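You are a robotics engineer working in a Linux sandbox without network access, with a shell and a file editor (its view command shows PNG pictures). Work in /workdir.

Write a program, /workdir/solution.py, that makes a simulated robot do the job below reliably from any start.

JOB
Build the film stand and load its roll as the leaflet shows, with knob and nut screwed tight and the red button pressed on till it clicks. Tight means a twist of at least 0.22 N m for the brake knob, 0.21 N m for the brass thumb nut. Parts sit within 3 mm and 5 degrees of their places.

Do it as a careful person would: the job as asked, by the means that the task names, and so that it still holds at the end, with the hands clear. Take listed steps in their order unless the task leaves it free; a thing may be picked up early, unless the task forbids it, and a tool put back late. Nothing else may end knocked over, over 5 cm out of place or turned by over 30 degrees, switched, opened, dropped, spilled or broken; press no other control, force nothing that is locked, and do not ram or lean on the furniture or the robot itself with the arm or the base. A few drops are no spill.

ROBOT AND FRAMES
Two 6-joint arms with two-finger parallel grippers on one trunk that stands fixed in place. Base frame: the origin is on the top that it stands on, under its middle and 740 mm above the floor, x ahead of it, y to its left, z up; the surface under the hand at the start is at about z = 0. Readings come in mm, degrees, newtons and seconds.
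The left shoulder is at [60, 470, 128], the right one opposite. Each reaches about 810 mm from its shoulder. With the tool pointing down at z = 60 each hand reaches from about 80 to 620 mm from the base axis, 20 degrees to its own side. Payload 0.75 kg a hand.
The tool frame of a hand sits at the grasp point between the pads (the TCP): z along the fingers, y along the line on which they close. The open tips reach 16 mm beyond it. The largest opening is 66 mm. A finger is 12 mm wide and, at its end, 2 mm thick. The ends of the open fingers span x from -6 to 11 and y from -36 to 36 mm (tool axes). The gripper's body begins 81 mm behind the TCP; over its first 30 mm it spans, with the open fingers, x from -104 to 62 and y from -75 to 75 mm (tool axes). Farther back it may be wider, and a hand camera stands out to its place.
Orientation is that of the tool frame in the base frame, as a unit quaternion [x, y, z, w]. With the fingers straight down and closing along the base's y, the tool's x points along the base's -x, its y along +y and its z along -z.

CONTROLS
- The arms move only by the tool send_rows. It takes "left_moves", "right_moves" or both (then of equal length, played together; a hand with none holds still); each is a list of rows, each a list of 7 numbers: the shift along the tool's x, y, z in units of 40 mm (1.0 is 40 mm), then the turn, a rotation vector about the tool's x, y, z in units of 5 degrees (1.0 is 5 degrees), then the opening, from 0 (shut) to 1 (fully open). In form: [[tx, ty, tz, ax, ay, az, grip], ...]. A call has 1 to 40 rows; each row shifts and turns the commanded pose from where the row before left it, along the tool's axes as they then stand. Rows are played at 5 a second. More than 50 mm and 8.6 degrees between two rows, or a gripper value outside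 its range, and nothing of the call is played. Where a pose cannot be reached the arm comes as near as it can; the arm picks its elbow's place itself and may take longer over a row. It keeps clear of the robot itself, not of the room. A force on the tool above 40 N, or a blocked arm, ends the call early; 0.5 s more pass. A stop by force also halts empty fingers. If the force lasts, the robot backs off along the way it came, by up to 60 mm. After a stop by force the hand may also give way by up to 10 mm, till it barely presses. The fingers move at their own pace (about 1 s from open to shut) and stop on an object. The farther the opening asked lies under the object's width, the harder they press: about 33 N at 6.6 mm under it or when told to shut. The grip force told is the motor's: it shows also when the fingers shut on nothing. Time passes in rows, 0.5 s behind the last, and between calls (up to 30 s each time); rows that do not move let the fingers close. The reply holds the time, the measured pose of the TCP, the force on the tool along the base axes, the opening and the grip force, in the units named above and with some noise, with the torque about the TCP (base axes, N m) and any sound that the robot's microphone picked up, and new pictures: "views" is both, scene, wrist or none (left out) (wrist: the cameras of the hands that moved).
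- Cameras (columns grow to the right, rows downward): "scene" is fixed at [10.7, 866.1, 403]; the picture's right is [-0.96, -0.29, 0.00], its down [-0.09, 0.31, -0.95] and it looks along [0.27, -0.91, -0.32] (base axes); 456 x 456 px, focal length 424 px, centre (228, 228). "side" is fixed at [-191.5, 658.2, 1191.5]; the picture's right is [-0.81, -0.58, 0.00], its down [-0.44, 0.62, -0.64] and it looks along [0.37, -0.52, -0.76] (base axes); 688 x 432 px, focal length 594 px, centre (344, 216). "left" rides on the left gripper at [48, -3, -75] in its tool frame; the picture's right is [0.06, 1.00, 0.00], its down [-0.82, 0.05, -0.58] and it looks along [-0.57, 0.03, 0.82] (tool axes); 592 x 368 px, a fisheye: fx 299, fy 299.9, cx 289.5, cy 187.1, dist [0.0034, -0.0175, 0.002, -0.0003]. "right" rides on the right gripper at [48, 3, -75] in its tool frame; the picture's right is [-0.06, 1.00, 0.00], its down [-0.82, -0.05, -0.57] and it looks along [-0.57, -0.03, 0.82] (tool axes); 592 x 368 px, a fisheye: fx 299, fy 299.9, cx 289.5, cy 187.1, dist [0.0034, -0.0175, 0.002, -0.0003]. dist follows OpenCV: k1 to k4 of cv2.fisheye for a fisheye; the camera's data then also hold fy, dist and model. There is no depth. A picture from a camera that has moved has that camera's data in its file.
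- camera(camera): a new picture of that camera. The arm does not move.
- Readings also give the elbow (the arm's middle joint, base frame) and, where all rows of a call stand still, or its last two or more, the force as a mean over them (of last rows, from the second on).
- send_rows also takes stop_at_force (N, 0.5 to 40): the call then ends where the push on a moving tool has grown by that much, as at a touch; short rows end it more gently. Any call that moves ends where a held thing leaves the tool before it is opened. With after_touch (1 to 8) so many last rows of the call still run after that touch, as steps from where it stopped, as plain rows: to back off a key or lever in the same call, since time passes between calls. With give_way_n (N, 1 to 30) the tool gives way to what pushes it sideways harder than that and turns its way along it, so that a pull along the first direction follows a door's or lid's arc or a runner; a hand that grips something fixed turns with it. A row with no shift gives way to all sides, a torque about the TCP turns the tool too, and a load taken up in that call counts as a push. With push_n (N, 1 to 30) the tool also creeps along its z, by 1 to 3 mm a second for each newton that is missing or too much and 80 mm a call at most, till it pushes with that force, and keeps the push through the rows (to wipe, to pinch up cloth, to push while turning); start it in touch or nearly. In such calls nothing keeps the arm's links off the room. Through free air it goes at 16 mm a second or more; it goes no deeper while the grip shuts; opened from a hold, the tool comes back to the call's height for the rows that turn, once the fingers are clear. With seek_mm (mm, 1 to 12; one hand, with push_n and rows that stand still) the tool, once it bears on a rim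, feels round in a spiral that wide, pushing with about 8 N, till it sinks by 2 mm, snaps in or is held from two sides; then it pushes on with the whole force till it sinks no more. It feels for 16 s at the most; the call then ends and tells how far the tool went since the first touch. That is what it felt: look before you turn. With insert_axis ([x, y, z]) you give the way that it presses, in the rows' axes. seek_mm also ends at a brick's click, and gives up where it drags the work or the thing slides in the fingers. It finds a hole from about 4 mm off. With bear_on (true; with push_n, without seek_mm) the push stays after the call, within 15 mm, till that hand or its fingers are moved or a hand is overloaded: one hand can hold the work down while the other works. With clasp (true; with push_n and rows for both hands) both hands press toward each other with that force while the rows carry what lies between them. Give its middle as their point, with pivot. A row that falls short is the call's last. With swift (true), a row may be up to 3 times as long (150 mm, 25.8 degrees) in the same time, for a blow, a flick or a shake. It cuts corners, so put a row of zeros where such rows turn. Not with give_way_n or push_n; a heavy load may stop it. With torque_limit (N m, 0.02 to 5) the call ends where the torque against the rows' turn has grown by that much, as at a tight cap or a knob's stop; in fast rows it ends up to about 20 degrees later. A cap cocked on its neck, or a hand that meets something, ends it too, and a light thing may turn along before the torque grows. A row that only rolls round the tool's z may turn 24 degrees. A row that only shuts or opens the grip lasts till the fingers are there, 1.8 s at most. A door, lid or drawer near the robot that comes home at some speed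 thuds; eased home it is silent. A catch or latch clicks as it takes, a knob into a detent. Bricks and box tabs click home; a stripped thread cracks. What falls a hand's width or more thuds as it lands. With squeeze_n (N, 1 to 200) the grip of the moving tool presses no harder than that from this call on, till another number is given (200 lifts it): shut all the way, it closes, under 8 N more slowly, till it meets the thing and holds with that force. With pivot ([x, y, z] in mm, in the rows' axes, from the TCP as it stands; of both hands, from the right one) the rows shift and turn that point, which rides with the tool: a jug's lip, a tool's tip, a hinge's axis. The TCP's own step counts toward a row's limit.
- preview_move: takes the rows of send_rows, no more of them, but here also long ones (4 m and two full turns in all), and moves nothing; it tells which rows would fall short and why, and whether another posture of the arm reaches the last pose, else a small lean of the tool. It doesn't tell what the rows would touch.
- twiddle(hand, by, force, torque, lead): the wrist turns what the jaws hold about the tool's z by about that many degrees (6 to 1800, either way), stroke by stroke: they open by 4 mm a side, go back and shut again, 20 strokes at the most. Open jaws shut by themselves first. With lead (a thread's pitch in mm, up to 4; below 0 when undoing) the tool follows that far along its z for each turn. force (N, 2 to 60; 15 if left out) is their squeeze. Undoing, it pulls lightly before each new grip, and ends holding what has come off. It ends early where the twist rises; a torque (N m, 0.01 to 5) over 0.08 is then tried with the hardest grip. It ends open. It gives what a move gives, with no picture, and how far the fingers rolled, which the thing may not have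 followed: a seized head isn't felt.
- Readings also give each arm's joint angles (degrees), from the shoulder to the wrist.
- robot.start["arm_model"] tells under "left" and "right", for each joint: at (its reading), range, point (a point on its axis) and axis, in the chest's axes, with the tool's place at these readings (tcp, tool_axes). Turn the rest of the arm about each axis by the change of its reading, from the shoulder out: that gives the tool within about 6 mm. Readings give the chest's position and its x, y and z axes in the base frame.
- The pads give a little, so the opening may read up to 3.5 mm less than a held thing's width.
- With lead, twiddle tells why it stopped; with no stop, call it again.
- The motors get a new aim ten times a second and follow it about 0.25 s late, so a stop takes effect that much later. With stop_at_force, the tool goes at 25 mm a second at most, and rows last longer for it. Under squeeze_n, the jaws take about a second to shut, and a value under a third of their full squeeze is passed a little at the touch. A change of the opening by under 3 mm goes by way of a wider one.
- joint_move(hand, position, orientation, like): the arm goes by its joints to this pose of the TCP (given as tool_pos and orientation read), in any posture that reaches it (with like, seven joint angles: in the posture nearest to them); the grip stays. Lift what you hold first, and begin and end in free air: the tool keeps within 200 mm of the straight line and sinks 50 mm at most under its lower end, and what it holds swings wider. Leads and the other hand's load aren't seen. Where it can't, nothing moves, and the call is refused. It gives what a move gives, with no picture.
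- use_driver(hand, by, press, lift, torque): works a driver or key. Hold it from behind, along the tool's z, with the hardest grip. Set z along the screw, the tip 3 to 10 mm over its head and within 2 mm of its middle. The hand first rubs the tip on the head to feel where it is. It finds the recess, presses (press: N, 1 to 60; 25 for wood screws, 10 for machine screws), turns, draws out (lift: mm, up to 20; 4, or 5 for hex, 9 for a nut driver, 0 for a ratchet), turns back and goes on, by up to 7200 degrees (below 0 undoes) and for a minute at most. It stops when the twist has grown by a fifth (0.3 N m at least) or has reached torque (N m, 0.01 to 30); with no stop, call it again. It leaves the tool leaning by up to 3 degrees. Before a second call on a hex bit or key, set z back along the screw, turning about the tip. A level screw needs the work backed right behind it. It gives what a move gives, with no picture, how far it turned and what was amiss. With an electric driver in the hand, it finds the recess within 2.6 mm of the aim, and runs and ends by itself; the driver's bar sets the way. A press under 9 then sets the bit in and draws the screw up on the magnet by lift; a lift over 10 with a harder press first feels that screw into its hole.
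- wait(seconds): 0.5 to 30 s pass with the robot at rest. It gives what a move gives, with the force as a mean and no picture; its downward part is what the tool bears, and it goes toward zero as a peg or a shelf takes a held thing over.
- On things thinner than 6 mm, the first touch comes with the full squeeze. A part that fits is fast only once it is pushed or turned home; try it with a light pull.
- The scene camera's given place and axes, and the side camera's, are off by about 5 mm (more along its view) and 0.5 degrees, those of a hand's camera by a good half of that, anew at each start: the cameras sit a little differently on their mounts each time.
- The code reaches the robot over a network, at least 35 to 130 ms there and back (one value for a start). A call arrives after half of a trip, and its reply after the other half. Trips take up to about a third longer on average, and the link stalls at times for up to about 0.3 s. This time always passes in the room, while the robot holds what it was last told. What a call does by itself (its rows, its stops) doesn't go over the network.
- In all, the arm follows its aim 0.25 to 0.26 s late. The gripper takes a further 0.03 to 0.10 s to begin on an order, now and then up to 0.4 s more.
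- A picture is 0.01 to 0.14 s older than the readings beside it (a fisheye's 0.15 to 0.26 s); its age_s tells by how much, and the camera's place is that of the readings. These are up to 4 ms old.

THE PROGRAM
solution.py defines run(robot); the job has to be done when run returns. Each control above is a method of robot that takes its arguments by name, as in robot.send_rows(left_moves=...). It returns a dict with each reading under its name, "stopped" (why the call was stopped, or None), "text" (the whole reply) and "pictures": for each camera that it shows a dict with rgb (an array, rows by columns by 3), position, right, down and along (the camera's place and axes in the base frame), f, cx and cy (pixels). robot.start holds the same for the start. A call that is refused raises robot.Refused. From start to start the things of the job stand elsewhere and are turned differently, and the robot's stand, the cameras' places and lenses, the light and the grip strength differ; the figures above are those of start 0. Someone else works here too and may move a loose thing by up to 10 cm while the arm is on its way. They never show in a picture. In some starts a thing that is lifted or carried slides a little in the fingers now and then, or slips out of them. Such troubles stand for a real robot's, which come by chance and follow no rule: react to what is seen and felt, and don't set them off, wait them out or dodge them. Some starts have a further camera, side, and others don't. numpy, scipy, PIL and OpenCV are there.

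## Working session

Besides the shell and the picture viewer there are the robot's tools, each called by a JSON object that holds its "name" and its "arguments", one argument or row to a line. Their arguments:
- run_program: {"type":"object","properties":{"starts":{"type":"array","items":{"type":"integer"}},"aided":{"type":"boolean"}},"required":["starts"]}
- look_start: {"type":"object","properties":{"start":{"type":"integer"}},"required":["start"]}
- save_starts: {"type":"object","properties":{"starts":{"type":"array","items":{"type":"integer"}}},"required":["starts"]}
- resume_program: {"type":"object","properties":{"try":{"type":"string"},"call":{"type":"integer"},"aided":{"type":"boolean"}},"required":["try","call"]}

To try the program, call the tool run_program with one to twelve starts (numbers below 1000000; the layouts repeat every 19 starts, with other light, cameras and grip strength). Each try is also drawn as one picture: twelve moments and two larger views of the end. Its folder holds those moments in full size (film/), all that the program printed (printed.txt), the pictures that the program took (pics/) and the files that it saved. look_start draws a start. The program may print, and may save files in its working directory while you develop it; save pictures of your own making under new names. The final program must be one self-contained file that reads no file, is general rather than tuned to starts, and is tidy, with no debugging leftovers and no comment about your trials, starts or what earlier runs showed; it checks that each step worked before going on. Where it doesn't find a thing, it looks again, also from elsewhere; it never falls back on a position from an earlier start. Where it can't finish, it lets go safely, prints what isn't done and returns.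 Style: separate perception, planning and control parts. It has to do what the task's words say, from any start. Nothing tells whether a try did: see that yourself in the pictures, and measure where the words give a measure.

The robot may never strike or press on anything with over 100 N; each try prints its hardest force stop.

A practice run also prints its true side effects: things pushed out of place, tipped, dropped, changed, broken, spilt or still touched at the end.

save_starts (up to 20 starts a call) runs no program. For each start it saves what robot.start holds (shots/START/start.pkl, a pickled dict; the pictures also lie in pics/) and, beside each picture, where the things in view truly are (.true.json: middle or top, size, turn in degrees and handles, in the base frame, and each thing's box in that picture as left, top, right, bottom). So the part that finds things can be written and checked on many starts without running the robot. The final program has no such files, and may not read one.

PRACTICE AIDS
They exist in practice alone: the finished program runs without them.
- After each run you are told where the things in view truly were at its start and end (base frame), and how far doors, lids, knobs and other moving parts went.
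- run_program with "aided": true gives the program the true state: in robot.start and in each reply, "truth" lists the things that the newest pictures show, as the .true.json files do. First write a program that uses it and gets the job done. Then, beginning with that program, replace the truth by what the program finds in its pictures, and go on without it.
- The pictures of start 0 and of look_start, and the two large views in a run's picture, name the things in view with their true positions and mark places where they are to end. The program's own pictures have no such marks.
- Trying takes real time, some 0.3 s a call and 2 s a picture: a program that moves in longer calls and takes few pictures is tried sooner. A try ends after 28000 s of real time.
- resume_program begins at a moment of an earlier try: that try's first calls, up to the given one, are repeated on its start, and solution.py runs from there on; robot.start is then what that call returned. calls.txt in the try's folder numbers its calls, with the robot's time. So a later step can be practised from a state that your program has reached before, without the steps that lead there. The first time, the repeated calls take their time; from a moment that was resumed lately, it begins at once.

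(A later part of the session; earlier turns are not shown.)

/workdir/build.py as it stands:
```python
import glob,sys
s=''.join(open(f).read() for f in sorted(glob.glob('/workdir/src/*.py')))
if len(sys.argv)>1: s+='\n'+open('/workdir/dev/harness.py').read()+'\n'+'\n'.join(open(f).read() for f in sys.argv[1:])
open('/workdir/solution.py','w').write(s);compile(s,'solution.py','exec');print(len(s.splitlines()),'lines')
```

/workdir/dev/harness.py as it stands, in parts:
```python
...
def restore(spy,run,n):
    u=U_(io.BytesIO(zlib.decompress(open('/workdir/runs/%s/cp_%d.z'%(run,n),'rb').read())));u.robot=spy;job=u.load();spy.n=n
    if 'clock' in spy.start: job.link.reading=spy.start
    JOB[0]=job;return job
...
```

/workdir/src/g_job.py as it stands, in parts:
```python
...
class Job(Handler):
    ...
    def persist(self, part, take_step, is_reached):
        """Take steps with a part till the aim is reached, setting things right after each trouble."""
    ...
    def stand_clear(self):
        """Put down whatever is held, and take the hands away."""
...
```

```bash
cd /workdir; cat src/f_control.py; cat src/d_scene.py
```

```text
# ======================================================================================
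# Control
# ======================================================================================

class Link:
    """The robot, its newest readings, and the sounds that it has heard."""

    def __init__(self, robot):
        self.robot, self.reading, self.sounds = robot, robot.start, []

    def call(self, name, **arguments):
        try:
            reply = getattr(self.robot, name)(**arguments)
        except self.robot.Refused as refusal:
            raise Trouble(f"{name} was refused: {refusal}") from refusal
        if "clock" in reply:
            self.reading = reply
        self.sounds += re.findall("click|snap|pop", str(reply.get("heard")))
        return reply

    @property
    def has_clicked(self):
        """Whether something has clicked home since the sounds were cleared, and has not popped off again."""
        return bool(self.sounds) and self.sounds[-1] != "pop"


def portions(start, end):
    """The steps from one pose to another, each short enough for a row."""
    span = difference(start, end)
    count = 1 + int(max(np.linalg.norm(span[:3]) / 48, np.linalg.norm(span[3:]) / 8.4))
    poses = [between(start, end, k / count) for k in range(count + 1)]
    return [difference(a, b) for a, b in zip(poses, poses[1:])]


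class Hand:
    """Moves one hand to true poses, allowing for the sag and the friction of its joints."""
    SAG = np.array([0, 0.14, 0.13, 0.9, 0.45, 4.0])
    FRICTION = np.array([0.12, 0.62, 0.52, 0.23, 0.24, 0.23])
    RUN_UP = np.array([0.5, 0.8, 1.0, 0.8, 0.8, 0.8])
    LONGEST_RUN_UP, ROLL_FRICTION, MOST_ROWS = 3.0, 0.06, 40

    def __init__(self, link, side, vision):
        self.link, self.side, self.vision, self.arm = link, side, vision, vision.arms[side]
        self.command, self.opening, self.load = None, FULL_OPENING, None
        self.lead, self.bias = np.zeros(6), np.zeros(6)

    @property
    def calibration(self):
        return self.vision.calibrations[self.side]

    @property
    def joints(self):
        return self.arm.joints_of(self.link.reading)

    @property
    def tool(self):
        return self.calibration.true_pose(self.joints)

    @property
    def width(self):
        return self.link.reading[f"{self.side}_width"]

    @property
    def held(self):
        """The pose of the part in the fingers."""
        return self.tool @ self.load.pose

    @property
    def has_lost_load(self):
        return self.width < 0.6 * self.load.width

    def shoot(self):
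        self.link.call("wait", seconds=0.5)
        picture = self.link.call("camera", camera=self.side)["pictures"][self.side]
        return Shot(self.side, picture["rgb"], self.joints, self.width)

    def _send(self, steps, **options):
        """Play steps of the tool. After a stop, or a move of the robot's own making, the command is not known."""
        rows = [[*(np.divide(six, [40, 40, 40, 5, 5, 5]).tolist()), self.opening / FULL_OPENING] for six in steps]
        command, self.command = self.command, None
        reply = self.link.call("send_rows", **{f"{self.side}_moves": rows}, **options)
        if self.load and self.has_lost_load:
            raise Trouble("it has slipped out of the fingers")
        if reply["stopped"] and not options:
            raise Trouble(reply["stopped"])
        if not options:
            self.command = command
        return reply

    def _aim(self, joints, push=0.0):
        """The command that brings the arm to the joint angles, pushing straight down with so many newtons."""
        aim = joints - self.SAG * self.arm.weight_torques(joints, push) + self.lead * self.FRICTION + self.bias
        return self.arm.forward(aim)

    def relax(self):
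        """Command the present pose outright: the hand stops pushing, and the next rows start from a known command."""
        self.lead, self.bias = np.zeros(6), np.zeros(6)
        command = self._aim(self.joints)
        self.link.call("joint_move", hand=self.side, position=command[:3, 3].tolist(),
                       orientation=Rotation.from_matrix(command[:3, :3]).as_quat().tolist(),
                       like=self.arm.as_read(self.joints))
        self.command = command

    def _follow(self, postures, push=0.0):
        """Pass through the postures, one to a row, each joint led in the way that it turns."""
        if self.command is None:
            self.relax()
        steps, last = [], self.joints
        for joints in [*postures, postures[-1]]:
            turning = abs(joints - last) > 0.06
            self.lead = np.where(turning, np.sign(joints - last), self.lead)
            last = np.where(turning, joints, last)
            before, self.command = self.command, self._aim(joints, push)
            steps += portions(before, self.command)
        for first in range(0, len(steps), self.MOST_ROWS):
            self._send(steps[first:first + self.MOST_ROWS])

    def _learn(self, before, wanted):
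        """Take in by how much the joints that moved have missed their aim."""
        self.bias -= 0.6 * np.clip(self.joints - wanted, -0.8, 0.8) * (abs(wanted - before) > 0.5)

    def travel(self, route):
        """Go through free air by the joints, at an even pace."""
        self.bias = np.zeros(6)
        corners = [self.joints, *route]
        fine = np.concatenate([np.linspace(a, b, 30) for a, b in zip(corners, corners[1:])])
        tools = [self.arm.forward(joints) for joints in fine]
        steps = np.array([difference(a, b) for a, b in zip(tools, tools[1:])]).reshape(-1, 2, 3)
        rows = np.r_[0, np.cumsum((np.linalg.norm(steps, axis=2) / [30, 6.2]).max(1) + 1e-6)]
        count = int(rows[-1]) + 1
        marks = np.r_[0.4, np.arange(1, count), count - 0.4, count] * rows[-1] / count
        self._follow(np.transpose([np.interp(marks, rows, column) for column in fine.T]))

    def joints_for(self, tool):
        joints = self.calibration.joints_for(tool)
        if joints is None:
            raise Trouble("the pose is out of reach")
        return joints

    def glide(self, target, pace=10.0, start=None, learn=False, push=0.0):
        """Go straight to a pose, at so many mm to a row. Only a move that touches nothing is fit to learn from."""
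        start, before = self.tool if start is None else start, self.joints
        span = difference(start, target)
        count = 1 + int(max(np.linalg.norm(span[:3]) / pace, np.linalg.norm(span[3:]) / 5))
        postures = [self.joints_for(between(start, target, (k + 1) / count)) for k in range(count)]
        self._follow(postures, push)
        if learn:
            self._learn(before, postures[-1])

    def settle(self, target, point, sideways, upright=np.inf, tries=4, hemmed_in=False):
        """Step down onto a pose, anew until a point of the tool is near enough to its place.

        Every joint takes a distinct step, in the way that it will go on turning, as only that lands alike each time.
        That swings the tool aside; where it is hemmed in, it goes straight up and down instead.
        """
        wanted = self.joints_for(target)
        downward = 2 * (self.joints_for(raised(target, -5)) - wanted)
        downward *= min(1, self.LONGEST_RUN_UP / abs(downward).max())
        above = wanted - np.where(downward < 0, -1, 1) * np.maximum(abs(downward), 0 if hemmed_in else self.RUN_UP)
        for left in reversed(range(tries)):
            self._follow([above, above, above, wanted])
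            miss = apply(self.tool, point) - apply(target, point)
            if not left or (np.hypot(*miss[:2]) < sideways and abs(miss[2]) < upright):
                return miss
            self._learn(above, wanted)

    def bear_down(self, force):
        """Push straight down on what the hand touches, with so many newtons less what the joints' friction takes."""
        self.lead, self.bias = np.zeros(6), np.zeros(6)
        self._follow([self.joints], force)

    def set_opening(self, opening):
        self.opening = opening
        self._send(np.zeros((3, 6)))

    def seek(self, force, reach):
        """Feel downward for a hole, and push on into it."""
        down = self.tool[:3, :3].T @ -UP
        return self._send(np.zeros((2, 6)), push_n=force, seek_mm=reach, insert_axis=down.tolist())

    def roll(self, angle, pace, **options):
        """Turn the wrist about the tool's z, clockwise as seen from behind, by so many degrees to a row."""
        count = 1 + int(abs(angle) / pace)
        if self.command is not None:
            self.command = self.command @ pose(rotation=about_z(angle))
        return self._send([[0, 0, 0, 0, 0, angle / count]] * count + [[0] * 6] * 2, **options)

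    def twist_on(self, angle):
        """Roll on a little, and give the torque that then stands against the roll beyond the wrist's own, in N m."""
        torque = self.roll(angle, pace=3)[f"{self.side}_wrist_torque"]
        return -np.dot(torque, self.tool[:3, 2]) - self.ROLL_FRICTION


@dataclass
class Sighting:
    """A part's pose as the pictures show it."""
    CREDIBLE, PLAIN = 0.62, 0.76
    pose: np.ndarray
    support: float
    count: int

    @property
    def evidence(self):
        return self.count * (self.support - 0.55)


class Scene:
    """What is known of the room: the board, the stand, the leaflet, and each part, loose or mounted."""

    def __init__(self, stand):
        self.board, self.stand, self.leaflet = stand, stand, stand @ LEAFLET_BEHIND_STAND
        self.loose, self.mounted, self.last_seen = {}, {}, {}
        self.absences, self.failed_picks = [], []

    def place_of(self, part):
        return self.stand @ pose(part.place)

    def height_on_rod(self, part):
        return self.mounted[part][2, 3] - part.place[2]

    def forget(self, part):
        """The part is not where it was thought to be."""
        self.last_seen[part] = part.middle(self.loose.pop(part) if part in self.loose else self.mounted.pop(part))

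    def is_ruled_out(self, part, where):
        """Whether close looks have twice failed to show the part there."""
        middle = part.middle(where)
        return sum(absent is part and np.linalg.norm(spot - middle) < 12 for absent, spot in self.absences) >= 2

    def move_stand(self, stand):
        self.mounted = {part: stand @ invert(self.stand) @ where for part, where in self.mounted.items()}
        self.stand = stand

    def with_mounted(self, parts):
        """The scene as it will be once these parts are on."""
        later = copy.copy(self)
        later.loose = {part: where for part, where in self.loose.items() if part not in parts}
        later.mounted = {part: self.place_of(part) for part in parts}
        return later

    def base(self):
        return [Body(BOARD, self.board, GREY), Body(PLATE, self.stand, GREEN)]

    def rods(self):
        return [Body(solid, self.stand) for solid in (SPINDLE, POST, STUD)]

    def furniture(self):
        return [Body(PEG, self.board), Body(LEAFLET, self.leaflet, WHITE), *MAST, *PEDESTALS]

    def walls(self):
        return [Body(solid, self.board) for solid in WALLS]

    def parts(self, but=None):
        return [part.at(where) for part, where in {**self.loose, **self.mounted}.items() if part is not but]

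    def landmarks(self):
        """The bodies whose places on the stand are well known, and the others, which may hide them."""
        steady = [part for part in self.mounted if not part.period and part not in FASTENERS]
        others = [part.at(where) for part, where in {**self.loose, **self.mounted}.items() if part not in steady]
        return [self.base()[1], *(part.at(self.mounted[part]) for part in steady)], others + self.furniture()

    def bodies(self, but=None):
        return self.base() + self.rods() + self.furniture() + self.walls() + self.parts(but)

    def ground(self, points):
        """Height of the table, the board or the plate under the points."""
        over = [(abs(apply(invert(body.pose), points) - body.solid.middle) < body.solid.half)[..., :2].all(-1)
                for body in self.base()]
        return np.maximum(over[0] * BOARD_TOP, over[1] * PLATE_TOP)

    def settled(self, part, where):
        """The pose moved up or down until the part rests on the ground."""
        points = apply(where, part.skin)
        return raised(where, (self.ground(points) - points[:, 2]).max())

    def at_rest(self, part, where):
        """The pose into which the part would tip from that one, its middle sinking straight down."""
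        middle, rotation = part.middle(where), where[:3, :3]
        points = part.skin - UP * part.height / 2

        def heights(rotations):
            turned = points @ rotations.transpose(0, 2, 1)
            return (self.ground(middle + turned) - turned[..., 2]).max(1)

        for angle in (8, 3, 1):
            tips = np.array([np.eye(3), *(turn(about_z(yaw)[0] * angle) for yaw in range(0, 360, 15))])
            effort = np.r_[0, np.full(24, 0.04 * angle)]
            while best := (heights(tips @ rotation) + effort).argmin():
                rotation = tips[best] @ rotation
        if abs(rotation[2, 2]) > np.cos(np.radians(2.5)):
            rotation = swing(rotation[:, 2], UP * np.sign(rotation[2, 2])) @ rotation
        return self.settled(part, pose(middle, rotation) @ invert(part.to_middle))

    def is_work_area(self, point):
        under_leaflet = abs(apply(invert(self.leaflet), point)[1]) < 228 and apply(invert(self.board), point)[0] > 150
        under_robot = np.hypot(*point[:2]) < 60 or any(distance(pose(point), foot.pose) < 102 for foot in PEDESTALS)
        return 20 < point[0] < 720 and abs(point[1]) < 560 and not under_robot and not under_leaflet

    def work_area(self):
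        """Points all over the ground where a part may lie, at about the height of one."""
        grid = np.mgrid[30:720:20, -550:551:20, :1].reshape(3, -1).T
        points = np.array([point for point in grid if self.is_work_area(point)])
        return points + UP * (self.ground(points)[:, None] + 12)


def register(view, tool, covariance, scene, held=()):
    """The tool's true pose, by the stand's edges in the view; None if they do not tell it."""
    deviation = np.sqrt(np.diag(covariance))
    blur = float(np.clip(deviation[:3].max() + 3 * deviation[3:].max(), 2.5, 20))
    landmarks, screens = scene.landmarks()
    landmarks += scene.base()[:1] + (scene.rods() if blur < 5 else [])
    fit = fit_edges(landmarks, [view], tool, covariance, blur, [*held, *screens])
    if fit.count < 25 or fit.support < 0.5:
        return None
    return Fit(tool @ invert(fit.pose) @ tool, fit.covariance, fit.support, fit.count)


def board_colour(view, scene):
    """The colour of the board in the picture; None if too little of it shows."""
    grid = np.mgrid[-160:121:8, -320:321:8, 12:13].reshape(3, -1).T
    pixels = view.pixels(apply(scene.board, grid[PLATE.gap(grid) > 20]))
    columns, rows = pixels[view.shows(pixels)].round().astype(int).T
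< truncated lines 325-373 >
...) for rotation in upright]
    lying_yaws = range(0, 180 if part.reversible else 360, 20)
    return upright + upside_down + [about_z(yaw) @ about_y(tilt) @ about_z(part.period / 2) for tilt in tilts
                                    for yaw in (lying_yaws if tilt == 90 else range(0, 360, 30))]


class Finder:
    """Searches views for loose parts: templates of their edges give guesses, which are then fitted."""
    TILE, BINS, MARGIN = 48, 8, 200

    def __init__(self, views, scene):
        known = [*scene.base(), Body(LEAFLET, scene.leaflet), *scene.parts()]
        self.views, self.scene = [view.without(known) for view in views], scene
        self.edges = [self._edge_maps(view) for view in self.views]

    def _edge_maps(self, view):
        """Strength and direction (as a bin) of the picture's edges."""
        contrast = view.colours @ View.CONTRAST
        dx, dy = (cv2.Sobel(contrast, cv2.CV_32F, k, 1 - k) / 8 for k in (1, 0))
        xx, xy, yy = (dx * dx).sum(-1), (dx * dy).sum(-1), (dy * dy).sum(-1)
        strength = np.maximum(np.sqrt(np.hypot(xx - yy, 2 * xy)) - 1.5 * view.grain, 0) / (contrast[..., 0] + 0.4)
        strength = np.float32(strength / (strength + 0.02) * ~view.blind)
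        return strength, np.arctan2(2 * xy, xx - yy) / 2 / np.pi * self.BINS

    def _guesses(self, part, view, strength, direction, turns):
        like = cv2.dilate(part.colour.likeness(tints_of(view.colours)), np.ones((7, 7)))
        strength, half = strength * like, self.TILE // 2
        maps = [cv2.dilate(np.float32(strength * (abs((direction - k + 4) % self.BINS - 4) < 0.9)), np.ones((4, 4)))
                for k in range(self.BINS)]
        maps = np.pad(np.uint8(np.where(view.blind, 0.3, maps) * 100), ((0, 0), *[(self.MARGIN + half,) * 2] * 2))
        windows = np.lib.stride_tricks.sliding_window_view(maps, (self.TILE, self.TILE), (1, 2))
        for tile in itertools.product(*(range(half, size, self.TILE) for size in view.lens.size)):
            middle = self._over_ground(view, tile, part.height / 2)
            if middle is None:
                continue
            size = view.lens.focal[0] * max(part.radius, part.height / 2) / np.linalg.norm(middle - view.eye)
            low, high = np.maximum(np.subtract(tile, half + int(size)), 0), np.add(tile, half + int(size))
            if strength[low[1]:high[1], low[0]:high[0]].sum() < 3 * size:
                continue
            for rotation in turns:
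                edges = part.at(pose(middle, rotation) @ invert(part.to_middle)).outline(view.eye)
                edges = edges[::1 + len(edges) // 70]
                pixels = view.pixels(edges.points)
                along = view.pixels(edges.points + 0.1 * edges.tangents) - pixels
                bins = np.round(np.arctan2(along[:, 0], -along[:, 1]) / np.pi * self.BINS).astype(int) % self.BINS
                columns, rows = np.clip(pixels.round().astype(int) + self.MARGIN, 0, view.lens.size + 2 * self.MARGIN).T
                scores = windows[bins, rows, columns].mean(0) / 100
                row, column = np.unravel_index(scores.argmax(), scores.shape)
                lift = -apply(pose(rotation=rotation), part.skin - UP * part.height / 2)[:, 2].min()
                found = self._over_ground(view, np.add(tile, (column - half, row - half)), lift)
                if scores[row, column] > 0.25 and found is not None and self.scene.is_work_area(found):
                    yield scores[row, column], pose(found, rotation)

    def _over_ground(self, view, pixel, lift):
        """The point on a pixel's ray that lies so high over the ground; None if that is far away."""
        ray, ground = view.rays(np.array(pixel, float)), BOARD_TOP / 2
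        for _ in range(2):
            reach = (view.eye[2] - ground - lift) / max(-ray[2], 1e-3)
            point = view.eye + ray * reach
            ground = self.scene.ground(point)
        return point if 40 < reach < 560 else None

    def find(self, part, upright_only):
        """The best sighting of the part; None if there is no good one."""
        turns = resting_turns(part, upright_only)
        guesses = [guess for view, maps in zip(self.views, self.edges)
                   for guess in self._guesses(part, view, *maps, turns)]
        chosen = []
        for _, middle in sorted(guesses, key=lambda guess: -guess[0]):
            near = [other for other in chosen if distance(other, middle) < 14]
            if len(near) < 5 and all(np.linalg.norm(difference(other, middle)[3:]) > 12 for other in near):
                chosen.append(middle)
            if len(chosen) == (8 if upright_only else 16):
                break
        sightings = [sight(part, middle @ invert(part.to_middle), self.views, self.scene, 6, 12) for middle in chosen]
        credible = (s for s in sightings if s.support > Sighting.CREDIBLE and not self.scene.is_ruled_out(part, s.pose))
        return max(credible, key=lambda s: s.evidence, default=None)


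def fit_part(part, where, views, shift, tilt, spin, screens, stray=Colour.stray):
    """Fit a part near a pose, given how far off that may be (shift: along the base axes)."""
    frame = pose(part.middle(where))
    axis = where[:3, 2:3]
    covariance = spreads(np.broadcast_to(shift, 3), [tilt] * 3)
    covariance[3:, 3:] += ((spin if part.period else 0.01) ** 2 - tilt ** 2) * axis @ axis.T
    views = [view for view in views if np.linalg.norm(view.eye - frame[:3, 3]) < 560] or views
    nearest = min(np.linalg.norm(view.eye - frame[:3, 3]) for view in views)
    blur = float(np.clip(300 * (np.max(shift) + np.radians(tilt) * part.radius / 2) / nearest, 2, 9))
    fit = fit_edges([part.at(where, stray)], views, frame, covariance, blur, screens)
    return Sighting(fit.pose @ invert(frame) @ where, fit.support, fit.count)


def sight(part, where, views, scene, shift, tilt, stray=Colour.stray):
    """Fit a loose part near a pose, first freely and then at rest.

    A free pose counts less, unless something is near that may hold it up: another thing, or a step in the ground.
    """
    screens = scene.rods() + scene.furniture() + scene.parts(but=part)
    free = fit_part(part, where, views, shift, tilt, 12, screens, stray)
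    middle = part.middle(free.pose)
    ray = min((middle - view.eye for view in views), key=np.linalg.norm)
    resting = free.pose
    for _ in range(2):
        resting = scene.at_rest(part, resting)
        off = part.middle(resting) - middle
        resting = shifted(resting, ray / min(ray[2], -1) * off[2] - off)
    at_rest = fit_part(part, resting, views, (2, 2, 0.7), 0.3 if abs(resting[2, 2]) > 0.999 else 2, 5, screens, stray)
    skin = apply(free.pose, part.skin)
    propped = np.ptp(scene.ground(skin)) > 0 or any(body.gap(skin).min() < 3 for body in screens)
    hovering = free.pose[2, 3] - scene.settled(part, free.pose)[2, 3]
    free.support -= (0.07 if propped else 0.22) + (0 if abs(hovering) < 4 else 0.1 if -7 < hovering < 25 else 0.4)
    sighting = max(at_rest, free, key=lambda sighting: sighting.support)
    if part.reversible and sighting.pose[2, 2] < 0:
        sighting.pose = part.turned_over(sighting.pose)
    return sighting


def sight_again(part, views, scene):
    """A loose part as close views show it, near where it was seen before; it may prove to lie the other way up."""
    where = scene.loose[part]
    sightings = [sight(part, where, views, scene, 5, 6, Colour.LENIENT)]
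    if sightings[0].support < 0.85:
        sightings += [sight(part, shifted(where, (x, y, 0)), views, scene, 2, 2, Colour.LENIENT)
                      for x, y in itertools.product((-4, 0, 4), repeat=2)]
    if not part.reversible:
        sightings.append(sight(part, part.turned_over(where), views, scene, 5, 6, Colour.LENIENT))
    return max(sightings, key=lambda sighting: sighting.support)


def find_parts(parts, views, scene):
    """Put those of the parts that the views show into the scene: the plain upright ones first."""
    for upright_only, needed in ((True, Sighting.PLAIN), (False, Sighting.CREDIBLE)):
        finder = Finder(views, scene)
        found = {part: finder.find(part, upright_only) for part in parts if part not in scene.loose}
        for part in sorted(filter(found.get, found), key=lambda part: -found[part].support):
            middle = part.middle(found[part].pose)
            if found[part].support > needed and all(body.gap(middle) > 0 for body in scene.parts()):
                scene.loose[part] = found[part].pose


def find_on_rod(part, view, scene):
    """How the part is off its place on its rod, as a shift and a turn; None if the view does not show it there.

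    Less is asked of the bar, whose bare metal can show faintly against the board.
    """
    place, screens = scene.place_of(part), scene.rods() + scene.furniture() + scene.parts(but=part)
    best, most = None, 0.52 if part is BAR else 0.7
    for height in np.arange(0, entry_height(part), 5.5):
        for spin in (0, 20, 40) if part is KNOB else (0,):
            fit = fit_part(part, place @ pose(UP * height, about_z(spin)), [view], (1.5, 1.5, 4), 1, 10, screens)
            off = difference(place, fit.pose)
            if fit.support > most and fit.count >= 18 and np.hypot(*off[:2]) < 4.5 and off[2] > -3.5:
                best, most = off, fit.support
        if most > 0.7:
            break
    return best


@dataclass
class Shot:
    """A hand camera's picture, with the readings that go with it."""
    side: str
    rgb: np.ndarray
    joints: np.ndarray
    opening: float


class Vision:
    """Turns the hand cameras' shots into views whose poses are true to the stand."""

    def __init__(self, start):
        self.arms = {side: Arm(side, start) for side in HANDS}
        self.cameras = {side: HandCamera(side, start) for side in HANDS}
        self.calibrations = {side: Calibration(self.arms[side]) for side in HANDS}

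    def tool_in(self, shot):
        return self.calibrations[shot.side].true_pose(shot.joints)

    def view(self, shot):
        return self.cameras[shot.side].view(shot.rgb, self.tool_in(shot), shot.opening)

    def _calibrated(self, shot, fit):
        """The view of a shot, once the calibration has taken in its fit."""
        if fit:
            self.calibrations[shot.side].correct(fit.pose, fit.covariance)
        return self.view(shot)

    def see(self, shot, scene, load=None):
        """The view of a new shot. Its landmarks correct the calibration, and the scene if the stand has been pushed."""
        tool, covariance = self.calibrations[shot.side].predict(shot.joints)
        view, held = self.view(shot), [load.body(tool)] if load else []
        fit = register(view, tool, covariance, scene, held)
        fitted = self.cameras[shot.side].view(shot.rgb, fit.pose, shot.opening) if fit else view
        if (stand := find_pushed_stand(fitted, scene, held)) is not None:
            scene.move_stand(stand)
            fit = register(view, tool, covariance, scene, held)
        return self._calibrated(shot, fit)

    def _stand_in(self, shot):
        if (stand := find_stand(self.view(shot))) is None:
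            raise Trouble(f"the {shot.side} camera does not show the stand")
        return stand

    def _attune(self, shot):
        """Find a camera's grey and its pose on the tool, by a shot of the stand."""
        camera, grey = self.cameras[shot.side], board_colour(self.view(shot), Scene(self._stand_in(shot)))
        if grey is None:
            raise Trouble(f"the {shot.side} camera shows too little of the board")
        camera.grey = grey
        if not camera.find_mount(shot.rgb, shot.opening):
            raise Trouble(f"the {shot.side} camera does not make out its fingers")

    def _calibrate(self, shots, scene, shift, yaw):
        """Calibrate an arm afresh by its shots, and give their views."""
        side, views, greys = shots[0].side, [], []
        calibration = self.calibrations[side] = Calibration(self.arms[side], shift, yaw)
        calibration.shift_tool(shots[0].joints, (scene.stand - self._stand_in(shots[0]))[:3, 3])
        for shot in shots:
            tool, covariance = calibration.predict(shot.joints)
            fit = register(self.view(shot), tool, covariance, scene)
            views.append(self._calibrated(shot, fit))
            if fit and (grey := board_colour(views[-1], scene)) is not None:
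                greys.append(grey)
        if len(greys) < 2:
            self.calibrations[side] = Calibration(self.arms[side])
            raise Trouble(f"the {side} camera does not make out the stand")
        self.cameras[side].grey = np.median(greys, axis=0)
        return views

    def first_scene(self, series):
        """The stand and the leaflet, and the views of a series of shots of each hand, the first showing the stand.

        The stand is first put where one hand sees it, and then so that the two arms' errors cancel.
        """
        for shots in series:
            self._attune(shots[0])
        rough = self._stand_in(series[0][0])
        for shots in series:
            self._calibrate(shots, Scene(rough), shift=30, yaw=4)
        true = np.array([self.arms[side].shoulder for side in HANDS])
        seen = true + [self.calibrations[side].state[:3] * [1, 1, 0] for side in HANDS]
        back = pose(np.mean(true, 0), swing(seen[0] - seen[1], true[0] - true[1])) @ pose(-np.mean(seen, 0))
        scene = Scene(back @ rough)
        views = [view for shots in series for view in self._calibrate(shots, scene, shift=8, yaw=1.5)]
        leaflet = Body(LEAFLET, scene.leaflet, WHITE)
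        scene.leaflet = fit_edges([leaflet], views, leaflet.pose, spreads([6, 20, 3], [1, 1, 2]), 20).pose
        return scene, views


def fit_load(load, view, tool, screens):
    """The load as the view shows it in the fingers, which keep it midway between them, and the fit's support.

    If it does not show as it was taken, it is looked for slid between the pads, and then swung as well.
    """
    def fit_from(x, z, pitch):
        start = shifted(turned_about(load.pose, PAD_MIDDLE, about_y(pitch)), (x, 0, z))
        frame = tool @ pose(load.part.middle(start))
        covariance = spreads([2.5, 0.6, 2.5], [0.8, 5, 0.8])
        if not load.part.period:
            across = np.eye(3) - 0.999 * np.outer(start[:3, 2], start[:3, 2])
            covariance[3:, 3:] = across @ covariance[3:, 3:] @ across
        fit = fit_edges([load.part.at(tool @ start, Colour.LENIENT)], [view], frame, covariance, 9, screens)
        return replace(load, pose=invert(tool) @ fit.pose @ invert(frame) @ tool @ start), fit.support

    best = fit_from(0, 0, 0)
    for pitches, enough, gain in (((0,), 0.8, 0.05), ((-16, 16), 0.62, 0.15)):
        if best[1] < enough:
            fits = itertools.starmap(fit_from, itertools.product((-5, 0, 5), (-4, 4), pitches))
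            other = max(fits, key=lambda result: result[1])
            best = other if other[1] > best[1] + gain else best
    return best
```

```bash
cd /workdir; cat > dev/mkres.py <<'E'
import sys,subprocess
run,n,part=sys.argv[1],int(sys.argv[2]),sys.argv[3]
open('dev/x_res.py','w').write(f'''
def experiment(spy):
    job=restore(spy,{run!r},{n});job.scene.failed_picks=[];job.scene.absences=[]
    try: job.persist({part},job.advance,job.is_done);print('done')
    except Trouble as t: print('gave up',t)
    job.stand_clear()
''')
subprocess.run(['python3','build.py','dev/x_res.py'])
E
python3 dev/mkres.py 040_start199 117 LOWER_PLUG; grep -n "^CP" runs/040_start199/trace.txt | head -20
```

```text
2475 lines
3:CP 34 advance brake disc t 44.4 cpu 36 01:52:42
10:CP 50 advance brake disc t 106.3 cpu 43 01:53:39
12:CP 52 advance collar t 107.4 cpu 43 01:53:41
22:CP 80 advance collar t 179.2 cpu 53 01:55:24
24:CP 82 advance lower core plug t 180.3 cpu 54 01:55:27
31:CP 98 advance lower core plug t 219.4 cpu 56 01:56:05
37:CP 113 advance lower core plug t 243.9 cpu 59 01:56:36
39:CP 117 advance lower core plug t 253.9 cpu 61 01:56:49
44:CP 143 advance lower core plug t 329.4 cpu 79 01:58:11
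46:CP 147 advance lower core plug t 339.3 cpu 81 01:58:23
51:CP 173 advance lower core plug t 414.9 cpu 100 01:59:54
59:CP 199 advance lower core plug t 479.3 cpu 113 02:01:14
63:CP 202 advance lower core plug t 488.7 cpu 118 02:01:29
66:CP 209 advance lower core plug t 509.8 cpu 123 02:01:55
69:CP 220 advance lower core plug t 541.0 cpu 130 02:02:27
75:CP 239 advance lower core plug t 592.3 cpu 141 02:03:25
78:CP 243 advance lower core plug t 608.2 cpu 144 02:03:43
81:CP 252 advance lower core plug t 627.6 cpu 150 02:04:07
92:CP 289 advance lower core plug t 720.4 cpu 173 02:05:56
95:CP 292 advance lower core plug t 733.5 cpu 177 02:06:13
```

{"name": "resume_program", "arguments": {
  "try": "040_start199",
  "call": 117,
  "aided": true
}}

```text
start 199: the program ran to its end; ended at 355 s after 45 calls; force stops 0; side effects: none; picture: runs/042_start199/film.png
truly, at the start (base frame, mm): brake disc middle [220.0, 46.0, 16.0], turned -71.0 degrees; lower core plug middle [247.0, 342.0, 20.0], turned -128.0 degrees; bundling film roll middle [448.0, -247.0, 52.0], turned -77.0 degrees; upper core plug middle [361.0, -319.0, 25.0], turned 22.0 degrees; collar middle [442.0, -36.0, 20.0], turned 154.0 degrees; guide roller middle [141.0, 83.0, 44.0], turned 99.0 degrees; bridge bar middle [186.0, -98.0, 17.0], turned -17.0 degrees; brake knob middle [223.0, 244.0, 23.0], turned 99.0 degrees; brass thumb nut middle [205.0, -321.0, 20.0], turned -109.0 degrees; film catch button middle [273.0, 158.0, 21.0], turned -17.0 degrees; film stand base middle [353.0, 0.0, 82.0], turned -90.0 degrees; film stand board middle [333.0, 0.0, 13.0], turned -90.0 degrees; film stand leaflet middle [593.0, 0.0, 133.0], turned -90.0 degrees
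truly, at the end (base frame, mm): brake disc middle [354.0, 40.0, 30.0], turned -62.0 degrees; lower core plug middle [354.0, 40.0, 46.0], turned -105.0 degrees; bundling film roll middle [448.0, -247.0, 52.0], turned -77.0 degrees; upper core plug middle [361.0, -319.0, 25.0], turned 22.0 degrees; collar middle [353.0, -40.0, 34.0], turned 130.0 degrees; guide roller middle [141.0, 83.0, 44.0], turned 99.0 degrees; bridge bar middle [186.0, -98.0, 17.0], turned -17.0 degrees; brake knob middle [223.0, 244.0, 23.0], turned 99.0 degrees; brass thumb nut middle [205.0, -321.0, 20.0], turned -109.0 degrees; film catch button middle [273.0, 158.0, 21.0], turned -17.0 degrees; folded teal t-shirt middle [220.0, 770.0, 31.0], turned -89.0 degrees; folded teal t-shirt middle [223.0, 774.0, 10.0], turned -91.0 degrees
done
```

```bash
cd /workdir; cut -c1-200 runs/042_start199/trace.txt; python3 dev/mkres.py 040_start190 380 NUT
```

```text
CP 117 advance lower core plug t 254.0 cpu 1 04:39:11
   plan left b120 h-3 c10.9 STOP [223.4  68.1  69.3]
   close_in n120 ok lower core plug [269.4  86.5  23.4] t180 true ([272.0, 83.0, 24.0], 180, -143.0)
   grip n124 w 53.8/56.0 miss [-0.6 -0.1 -0.4]
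   fit_load n128 0.83 b126 h-3 moved [ 1.7  0.   0.3  0.2 -6.   0. ] true ([218.0, 59.0, 110.0], 66, -103.0)
   release n130 [-127.4   25.1   38.2] [-4.3  4.  14.6]
CP 133 advance lower core plug t 291.2 cpu 6 04:40:08
   plan left b0 h18 c2.5 
   find_parts n136 lower core plug [238.4  82.5  23.3] t0
   close_in n136 REPLAN lower core plug [238.4  82.5  23.3] t0 true ([240.0, 80.0, 24.0], 0, -121.0)
CP 136 advance lower core plug t 300.4 cpu 8 04:40:20
   plan left b0 h18 c2.5 
   close_in n139 ok lower core plug [238.3  82.5  23. ] t0 true ([240.0, 80.0, 24.0], 0, -121.0)
   grip n143 w 35.9/37.4 miss [-0.2 -0.4 -0.9]
   fit_load n147 0.77 b-0 h17 moved [ 0.2 -0.   0.4 -0.2 -0.   0. ] true ([354.0, 39.0, 172.0], 0, -105.0)
   settle n150 miss [ 0.5 -0.1 -1.4]
   get_past n151 True off [  0.3  -0.2 105.8] fit 117.2 F [ 14.3 -22.2   4.8]
   seek n154 [-0.1  0.4 30.7] ['the left tool went since the first touch: [0.3, -0.7, -68.1]']
   get_past n154 True off [-0.1  0.4 30.7] fit 98.2 F [1.1 0.7 5.4]
   release n156 [-0.1 -0.7 18. ] [ 11.9 -16.4   3.3]
CP 159 advance lower core plug t 349.3 cpu 11 04:42:01
   find_on_rod n161 [ 0.4 -0.1  0.4 -0. ] true ([354.0, 40.0, 46.0], 0, -105.0)
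END n162 cpu 11 MB 122 04:42:10
2475 lines
```

{"name": "resume_program", "arguments": {
  "try": "040_start190",
  "call": 380,
  "aided": true
}}

```text
start 190: the program ran to its end; ended at 1079 s after 175 calls; force stops 0; side effects: none; picture: runs/043_start190/film.png
truly, at the start (base frame, mm): brake disc middle [259.0, 97.0, 16.0], turned -36.0 degrees; lower core plug middle [469.0, 238.0, 24.0], turned -46.0 degrees; bundling film roll middle [513.0, -300.0, 52.0], turned 158.0 degrees; upper core plug middle [418.0, -349.0, 20.0], turned 176.0 degrees; collar middle [303.0, -213.0, 20.0], turned -107.0 degrees; guide roller middle [321.0, 328.0, 56.0], turned 98.0 degrees; bridge bar middle [156.0, -21.0, 5.0], turned -59.0 degrees; brake knob middle [445.0, 343.0, 13.0], turned -145.0 degrees; brass thumb nut middle [499.0, -150.0, 20.0], turned -167.0 degrees; film catch button middle [510.0, 322.0, 21.0], turned 16.0 degrees; film stand base middle [403.0, 0.0, 82.0], turned -90.0 degrees; film stand board middle [383.0, 0.0, 13.0], turned -90.0 degrees; film stand leaflet middle [643.0, 0.0, 133.0], turned -90.0 degrees
truly, at the end (base frame, mm): brake disc middle [403.0, 40.0, 30.0], turned -30.0 degrees; lower core plug middle [403.0, 40.0, 45.0], turned -61.0 degrees; bundling film roll middle [403.0, 40.0, 82.0], turned 37.0 degrees; upper core plug middle [403.0, 40.0, 119.0], turned -45.0 degrees; collar middle [403.0, -39.0, 34.0], turned -76.0 degrees; guide roller middle [403.0, -39.0, 86.0], turned 99.0 degrees; bridge bar middle [403.0, 1.0, 137.0], turned -89.0 degrees; brake knob middle [403.0, 40.0, 153.0], turned -40.0 degrees; brass thumb nut middle [403.0, -40.0, 150.0], turned 103.0 degrees; film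 catch button middle [510.0, 322.0, 21.0], turned 16.0 degrees; folded teal t-shirt middle [270.0, 770.0, 31.0], turned -89.0 degrees; folded teal t-shirt middle [273.0, 774.0, 10.0], turned -91.0 degrees
brass thumb nut: tightened with a twist of 0.38 N m
done
```

```bash
cd /workdir; grep -v twist_on runs/043_start190/trace.txt | cut -c1-190 | head -50; grep -n "^CP" runs/040_start202/trace.txt | sed -n 14,26p; python3 dev/mkres.py 040_start202 356 BAR
```

```text
CP 380 advance brass thumb nut t 734.1 cpu 1 04:59:22
   plan right b120 h4 c7.4 STOP [263.    4.9  26.7]
   close_in n383 ok brass thumb nut [365.4 -40.2  33.8] t180 true ([362.0, -39.0, 34.0], 180, -31.0)
   grip n387 w 28.9/29.4 miss [-0.4 -1.2 -1.7]
   fit_load n391 0.93 b119 h6 moved [ 1.5  0.  -0.5 -0.   0.4  0. ] true ([267.0, 1.0, 64.0], 91, 99.0)
   release n393 [-143.    41.6 -114.5] [-3.  -7.7  7.9]
CP 396 advance brass thumb nut t 786.1 cpu 21 05:00:48
   plan right b90 h14 c6.0 
   close_in n399 ok brass thumb nut [267.5  -3.   26.9] t90 true ([266.0, -3.0, 27.0], 90, 60.0)
   grip n403 w 28.1/29.4 miss [-1.6  1.6 -1.2]
   fit_load n408 0.81 b89 h11 moved [ 0.5 -0.1  1.5 -0.1  0.7 -0. ] true ([402.0, -41.0, 173.0], 1, 130.0)
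   settle n414 miss [ 1.6 -1.6 -0.4]
   bear_down n416 8 z 157.5 F [ 2.5 -0.4  4.5]
   fit_load n418 0.79 b89 h11 moved [-0.6  0.  -0.  -0.1  0.1 -0. ] true ([403.0, -40.0, 157.0], 0, 131.0)
   set_on n418 True off [ 0.3 -0.1  8.2] tilt 0.4 F [1.1 0.7 4.7]
   release n418 [ 0.3 -0.1  8.2] [1.1 0.7 4.7]
CP 421 advance brass thumb nut t 832.3 cpu 28 05:02:06
   find_on_rod n423 None true ([403.0, -40.0, 157.0], 0, 131.0)
   find_on_rod n427 [ 0.8 -1.2  6.2 -0. ] true ([403.0, -40.0, 157.0], 0, 131.0)
CP 427 advance brass thumb nut t 843.7 cpu 28 05:02:20
   find_on_rod n432 [ 0.2 -0.6  8.1 -0. ] true ([403.0, -40.0, 157.0], 0, 131.0)
   settle n436 miss [ 0.1 -0.3  0.8]
   set_opening n437 w 28.5 at [ -0.6 -41.3 168.7]
   find_on_rod n447 None true ([403.0, -40.0, 157.0], 0, -152.0)
   settle n450 miss [-0.   0.5 -0.3]
   set_opening n451 w 28.1 at [  0.6 -40.6 166.9]
   find_on_rod n461 None true ([403.0, -40.0, 156.0], 0, -92.0)
   settle n465 miss [-0.6  0.4  0.7]
   set_opening n466 w 28.5 at [  0.4 -40.4 168.4]
   find_on_rod n476 None true ([403.0, -40.0, 154.0], 0, -32.0)
   settle n478 miss [ 0.  -0.  -2.3]
   set_opening n479 w 28.1 at [  0.6 -40.4 165.4]
   find_on_rod n489 None true ([403.0, -40.0, 153.0], 0, 28.0)
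   settle n494 miss [-0.7 -0.9 -3.2]
   set_opening n495 w 28.1 at [ -0.4 -41.  162.7]
   find_on_rod n505 None true ([403.0, -40.0, 152.0], 0, 88.0)
   settle n510 miss [ 0.4  0.2 -1.2]
   set_opening n511 w 28.5 at [  1.1 -40.7 166.5]
   find_on_rod n521 None true ([403.0, -40.0, 151.0], 0, 147.0)
   settle n523 miss [-0.6 -0.  -1.6]
   set_opening n524 w 28.1 at [ -0.3 -40.9 166.1]
   find_on_rod n534 None true ([403.0, -40.0, 150.0], 0, -153.0)
   settle n539 miss [-0.5  0.5 -0.5]
   set_opening n540 w 28.1 at [  0.3 -40.7 167. ]
   [543 send_rows stopped: stopped in row 13 (right hand): the torque grew by the amount asked; the commanded pose is now the measured one heard: None]
CP 552 advance brass thumb nut t 1073.6 cpu 30 05:10:00
   find_on_rod n554 [ 0.5 -0.1  0.1  0. ] true ([403.0, -40.0, 150.0], 0, 103.0)
END n555 cpu 30 MB 108 05:10:06
72:CP 190 advance guide roller t 428.9 cpu 73 02:00:24
75:CP 193 advance guide roller t 436.3 cpu 76 02:00:34
79:CP 196 advance guide roller t 443.6 cpu 80 02:00:47
87:CP 216 advance guide roller t 472.0 cpu 82 02:01:33
96:CP 241 advance guide roller t 512.4 cpu 84 02:02:35
98:CP 243 advance bridge bar t 513.5 cpu 84 02:02:37
105:CP 259 advance bridge bar t 551.0 cpu 85 02:03:11
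111:CP 275 advance bridge bar t 580.0 cpu 86 02:03:42
113:CP 279 advance bridge bar t 589.8 cpu 89 02:03:54
116:CP 288 advance bridge bar t 613.2 cpu 96 02:04:22
120:CP 297 advance bridge bar t 629.3 cpu 105 02:04:46
123:CP 306 advance bridge bar t 657.1 cpu 113 02:05:16
128:CP 319 advance bridge bar t 688.5 cpu 127 02:06:02
2475 lines
```

```bash
cd /workdir; sed -n 98,135p runs/040_start202/trace.txt | cut -c1-190
```

```text
CP 243 advance bridge bar t 513.5 cpu 84 02:02:37
   plan left b-24 h12 c2.8 
   close_in n247 ok bridge bar [137.6 -51.    4.3] t0 true ([137.0, -49.0, 5.0], 0, 9.0)
   grip n251 w 27.0/28.0 miss [ 1.   0.3 -1.4]
DROP n253 bridge bar [-268.7  -45.4  140.1]
   [254 send_rows stopped: None heard: thud]
RECOVER n256 <run_path>.Trouble: it has slipped out of the fingers
CP 259 advance bridge bar t 551.0 cpu 85 02:03:11
   find_on_rod n261 None true ([133.0, -45.0, 14.0], 90, 23.0)
   find_on_rod n265 None true ([133.0, -45.0, 14.0], 90, 23.0)
   find_on_rod n268 None true ([133.0, -45.0, 14.0], 90, 23.0)
   find_on_rod n272 None true ([133.0, -45.0, 14.0], 90, 23.0)
RECOVER n272 <run_path>.Trouble: it does not show on its rod
CP 275 advance bridge bar t 580.0 cpu 86 02:03:42
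   find_parts n279 bridge bar [ 543.  -125.    13.9] t90
CP 279 advance bridge bar t 589.8 cpu 89 02:03:54
   find_parts n285 bridge bar MISSING
RECOVER n285 <run_path>.Trouble: it is not where it seemed to be
CP 288 advance bridge bar t 613.2 cpu 96 02:04:22
   find_parts n291 bridge bar MISSING
   find_parts n294 bridge bar MISSING
   find_parts n297 bridge bar [ 550.6 -142.1   13. ] t43
CP 297 advance bridge bar t 629.3 cpu 105 02:04:46
   find_parts n303 bridge bar MISSING
RECOVER n303 <run_path>.Trouble: it is not where it seemed to be
CP 306 advance bridge bar t 657.1 cpu 113 02:05:16
   find_parts n309 bridge bar MISSING
   find_parts n312 bridge bar MISSING
   find_parts n315 bridge bar MISSING
   find_parts n319 bridge bar [ 529.8 -122.1   33.3] t44
CP 319 advance bridge bar t 688.5 cpu 127 02:06:02
   find_parts n326 bridge bar MISSING
RECOVER n326 <run_path>.Trouble: it is not where it seemed to be
CP 329 advance bridge bar t 719.4 cpu 135 02:06:35
   find_parts n332 bridge bar MISSING
   find_parts n335 bridge bar MISSING
   find_parts n338 bridge bar [ 551.2 -129.9   12.2] t43
CP 338 advance bridge bar t 737.4 cpu 144 02:07:01
```

```bash
cd /workdir; sed -n 135,175p runs/040_start202/trace.txt | cut -c1-190; sed -n 150,215p src/d_scene.py
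```

```text
CP 338 advance bridge bar t 737.4 cpu 144 02:07:01
   find_parts n344 bridge bar MISSING
RECOVER n344 <run_path>.Trouble: it is not where it seemed to be
CP 347 advance bridge bar t 765.4 cpu 152 02:07:33
   find_parts n350 bridge bar MISSING
   find_parts n353 bridge bar MISSING
   find_parts n356 bridge bar [122.3 -33.8  11.5] t45
CP 356 advance bridge bar t 783.1 cpu 161 02:07:59
   find_parts n363 bridge bar [133.2 -47.6  14.1] t90
   find_parts n371 bridge bar [133.6 -48.1  14.1] t87
   find_parts n379 bridge bar [134.1 -47.9  14.3] t87
RECOVER n379 <run_path>.Trouble: there is no way to take it
CP 382 advance bridge bar t 867.9 cpu 183 02:09:38
   find_parts n386 bridge bar [134.  -49.1  14. ] t82
CP 386 advance bridge bar t 878.5 cpu 186 02:09:51
   find_parts n393 bridge bar [133.9 -47.9  14.5] t87
   find_parts n401 bridge bar [133.6 -47.9  14.2] t87
   find_parts n409 bridge bar [133.8 -47.9  14.2] t87
RECOVER n409 <run_path>.Trouble: there is no way to take it
CP 412 advance bridge bar t 966.0 cpu 210 02:11:39
   find_parts n416 bridge bar MISSING
   find_parts n419 bridge bar MISSING
   find_parts n422 bridge bar [ 555.9 -125.7   12.9] t23
CP 422 advance bridge bar t 991.3 cpu 219 02:12:12
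   find_parts n428 bridge bar MISSING
RECOVER n428 <run_path>.Trouble: it is not where it seemed to be
CP 431 advance bridge bar t 1021.1 cpu 227 02:12:42
   find_parts n434 bridge bar MISSING
   find_parts n437 bridge bar MISSING
   find_parts n440 bridge bar MISSING
   find_parts n444 bridge bar [ 560.1 -115.    11.4] t21
CP 444 advance bridge bar t 1052.4 cpu 240 02:13:25
   find_parts n451 bridge bar MISSING
RECOVER n451 <run_path>.Trouble: it is not where it seemed to be
CP 454 advance bridge bar t 1082.5 cpu 248 02:13:58
   find_parts n457 bridge bar MISSING
   find_parts n460 bridge bar MISSING
   find_parts n463 bridge bar [551.7 -71.7  11.3] t44
CP 463 advance bridge bar t 1100.1 cpu 257 02:14:24
   find_parts n470 bridge bar MISSING
RECOVER n470 <run_path>.Trouble: it is not where it seemed to be
    return best[1]


def find_pushed_stand(view, scene, held=()):
    """The stand's new pose, if the view shows it elsewhere than it was; else None."""
    landmarks, screens = scene.landmarks()

    def fit_from(start, shift, yaw, blur):
        bodies = [body.moved(start @ invert(scene.stand)) for body in landmarks]
        return fit_edges(bodies, [view], start, spreads([shift, shift, 0.7], [0.2, 0.2, yaw]), blur, [*held, *screens])

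    unmoved = fit_from(scene.stand, 0.7, 0.4, 2)
    if unmoved.count < 50 or unmoved.support > 0.6:
        return None
    starts = [start for start in (scene.stand, find_stand(view)) if start is not None]
    best = max((fit_from(start, 6, 5, 12) for start in starts), key=lambda fit: fit.support)
    if best.count < 50 or best.support < max(0.57, unmoved.support + 0.2):
        return None
    return pose(best.pose[:3, 3] * [1, 1, 0], swing(best.pose[:3, 2], UP) @ best.pose[:3, :3])


def resting_turns(part, upright_only):
    """The ways in which the part may be turned as it lies about."""
    spins = np.arange(0, part.period, 10) if part is BAR else [0, 20, 40] if part.period else [0]
    upright = [about_z(spin) for spin in spins]
    if upright_only:
        return upright
    if part is BAR:
        return [about_z(yaw) @ about_y(tilt) for yaw in range(0, 180, 10) for tilt in (0, 30, -30, 90)]
    tilts = (25, 55, 90) if part.reversible else (25, 55, 90, 125, 155)
    upside_down = [] if part.reversible else [rotation @ about_y(180) for rotation in upright]
    lying_yaws = range(0, 180 if part.reversible else 360, 20)
    return upright + upside_down + [about_z(yaw) @ about_y(tilt) @ about_z(part.period / 2) for tilt in tilts
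                                    for yaw in (lying_yaws if tilt == 90 else range(0, 360, 30))]


class Finder:
    """Searches views for loose parts: templates of their edges give guesses, which are then fitted."""
    TILE, BINS, MARGIN = 48, 8, 200

    def __init__(self, views, scene):
        known = [*scene.base(), Body(LEAFLET, scene.leaflet), *scene.parts()]
        self.views, self.scene = [view.without(known) for view in views], scene
        self.edges = [self._edge_maps(view) for view in self.views]

    def _edge_maps(self, view):
        """Strength and direction (as a bin) of the picture's edges."""
        contrast = view.colours @ View.CONTRAST
        dx, dy = (cv2.Sobel(contrast, cv2.CV_32F, k, 1 - k) / 8 for k in (1, 0))
        xx, xy, yy = (dx * dx).sum(-1), (dx * dy).sum(-1), (dy * dy).sum(-1)
        strength = np.maximum(np.sqrt(np.hypot(xx - yy, 2 * xy)) - 1.5 * view.grain, 0) / (contrast[..., 0] + 0.4)
        strength = np.float32(strength / (strength + 0.02) * ~view.blind)
        return strength, np.arctan2(2 * xy, xx - yy) / 2 / np.pi * self.BINS

    def _guesses(self, part, view, strength, direction, turns):
        like = cv2.dilate(part.colour.likeness(tints_of(view.colours)), np.ones((7, 7)))
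        strength, half = strength * like, self.TILE // 2
        maps = [cv2.dilate(np.float32(strength * (abs((direction - k + 4) % self.BINS - 4) < 0.9)), np.ones((4, 4)))
                for k in range(self.BINS)]
        maps = np.pad(np.uint8(np.where(view.blind, 0.3, maps) * 100), ((0, 0), *[(self.MARGIN + half,) * 2] * 2))
        windows = np.lib.stride_tricks.sliding_window_view(maps, (self.TILE, self.TILE), (1, 2))
        for tile in itertools.product(*(range(half, size, self.TILE) for size in view.lens.size)):
            middle = self._over_ground(view, tile, part.height / 2)
            if middle is None:
                continue
            size = view.lens.focal[0] * max(part.radius, part.height / 2) / np.linalg.norm(middle - view.eye)
```

{"name": "resume_program", "arguments": {
  "try": "040_start202",
  "call": 356,
  "aided": true
}}

```text
start 202: the program ran to its end; ended at 909 s after 64 calls; force stops 0; side effects: none; picture: runs/044_start202/film.png
truly, at the start (base frame, mm): brake disc middle [522.0, 327.0, 16.0], turned 120.0 degrees; lower core plug middle [478.0, 241.0, 24.0], turned 127.0 degrees; bundling film roll middle [489.0, -194.0, 52.0], turned 111.0 degrees; upper core plug middle [275.0, -149.0, 25.0], turned -20.0 degrees; collar middle [289.0, -326.0, 20.0], turned 97.0 degrees; guide roller middle [168.0, 27.0, 14.0], turned 88.0 degrees; bridge bar middle [137.0, -49.0, 5.0], turned 9.0 degrees; brake knob middle [351.0, 309.0, 23.0], turned 152.0 degrees; brass thumb nut middle [386.0, -329.0, 20.0], turned 65.0 degrees; film catch button middle [269.0, 296.0, 21.0], turned -62.0 degrees; film stand base middle [403.0, 0.0, 82.0], turned -90.0 degrees; film stand board middle [383.0, 0.0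, 13.0], turned -90.0 degrees; film stand leaflet middle [647.0, 0.0, 133.0], turned -90.0 degrees
truly, at the end (base frame, mm): brake disc middle [403.0, 40.0, 30.0], turned 10.0 degrees; lower core plug middle [403.0, 40.0, 45.0], turned 114.0 degrees; bundling film roll middle [403.0, 40.0, 82.0], turned 123.0 degrees; upper core plug middle [403.0, 40.0, 119.0], turned -4.0 degrees; collar middle [403.0, -40.0, 34.0], turned 162.0 degrees; guide roller middle [403.0, -40.0, 86.0], turned -90.0 degrees; bridge bar middle [403.0, 0.0, 137.0], turned -90.0 degrees; brake knob middle [351.0, 309.0, 23.0], turned 152.0 degrees; brass thumb nut middle [386.0, -329.0, 20.0], turned 65.0 degrees; film catch button middle [269.0, 296.0, 21.0], turned -62.0 degrees
bridge bar: it cannot be put on as it is held
done
```

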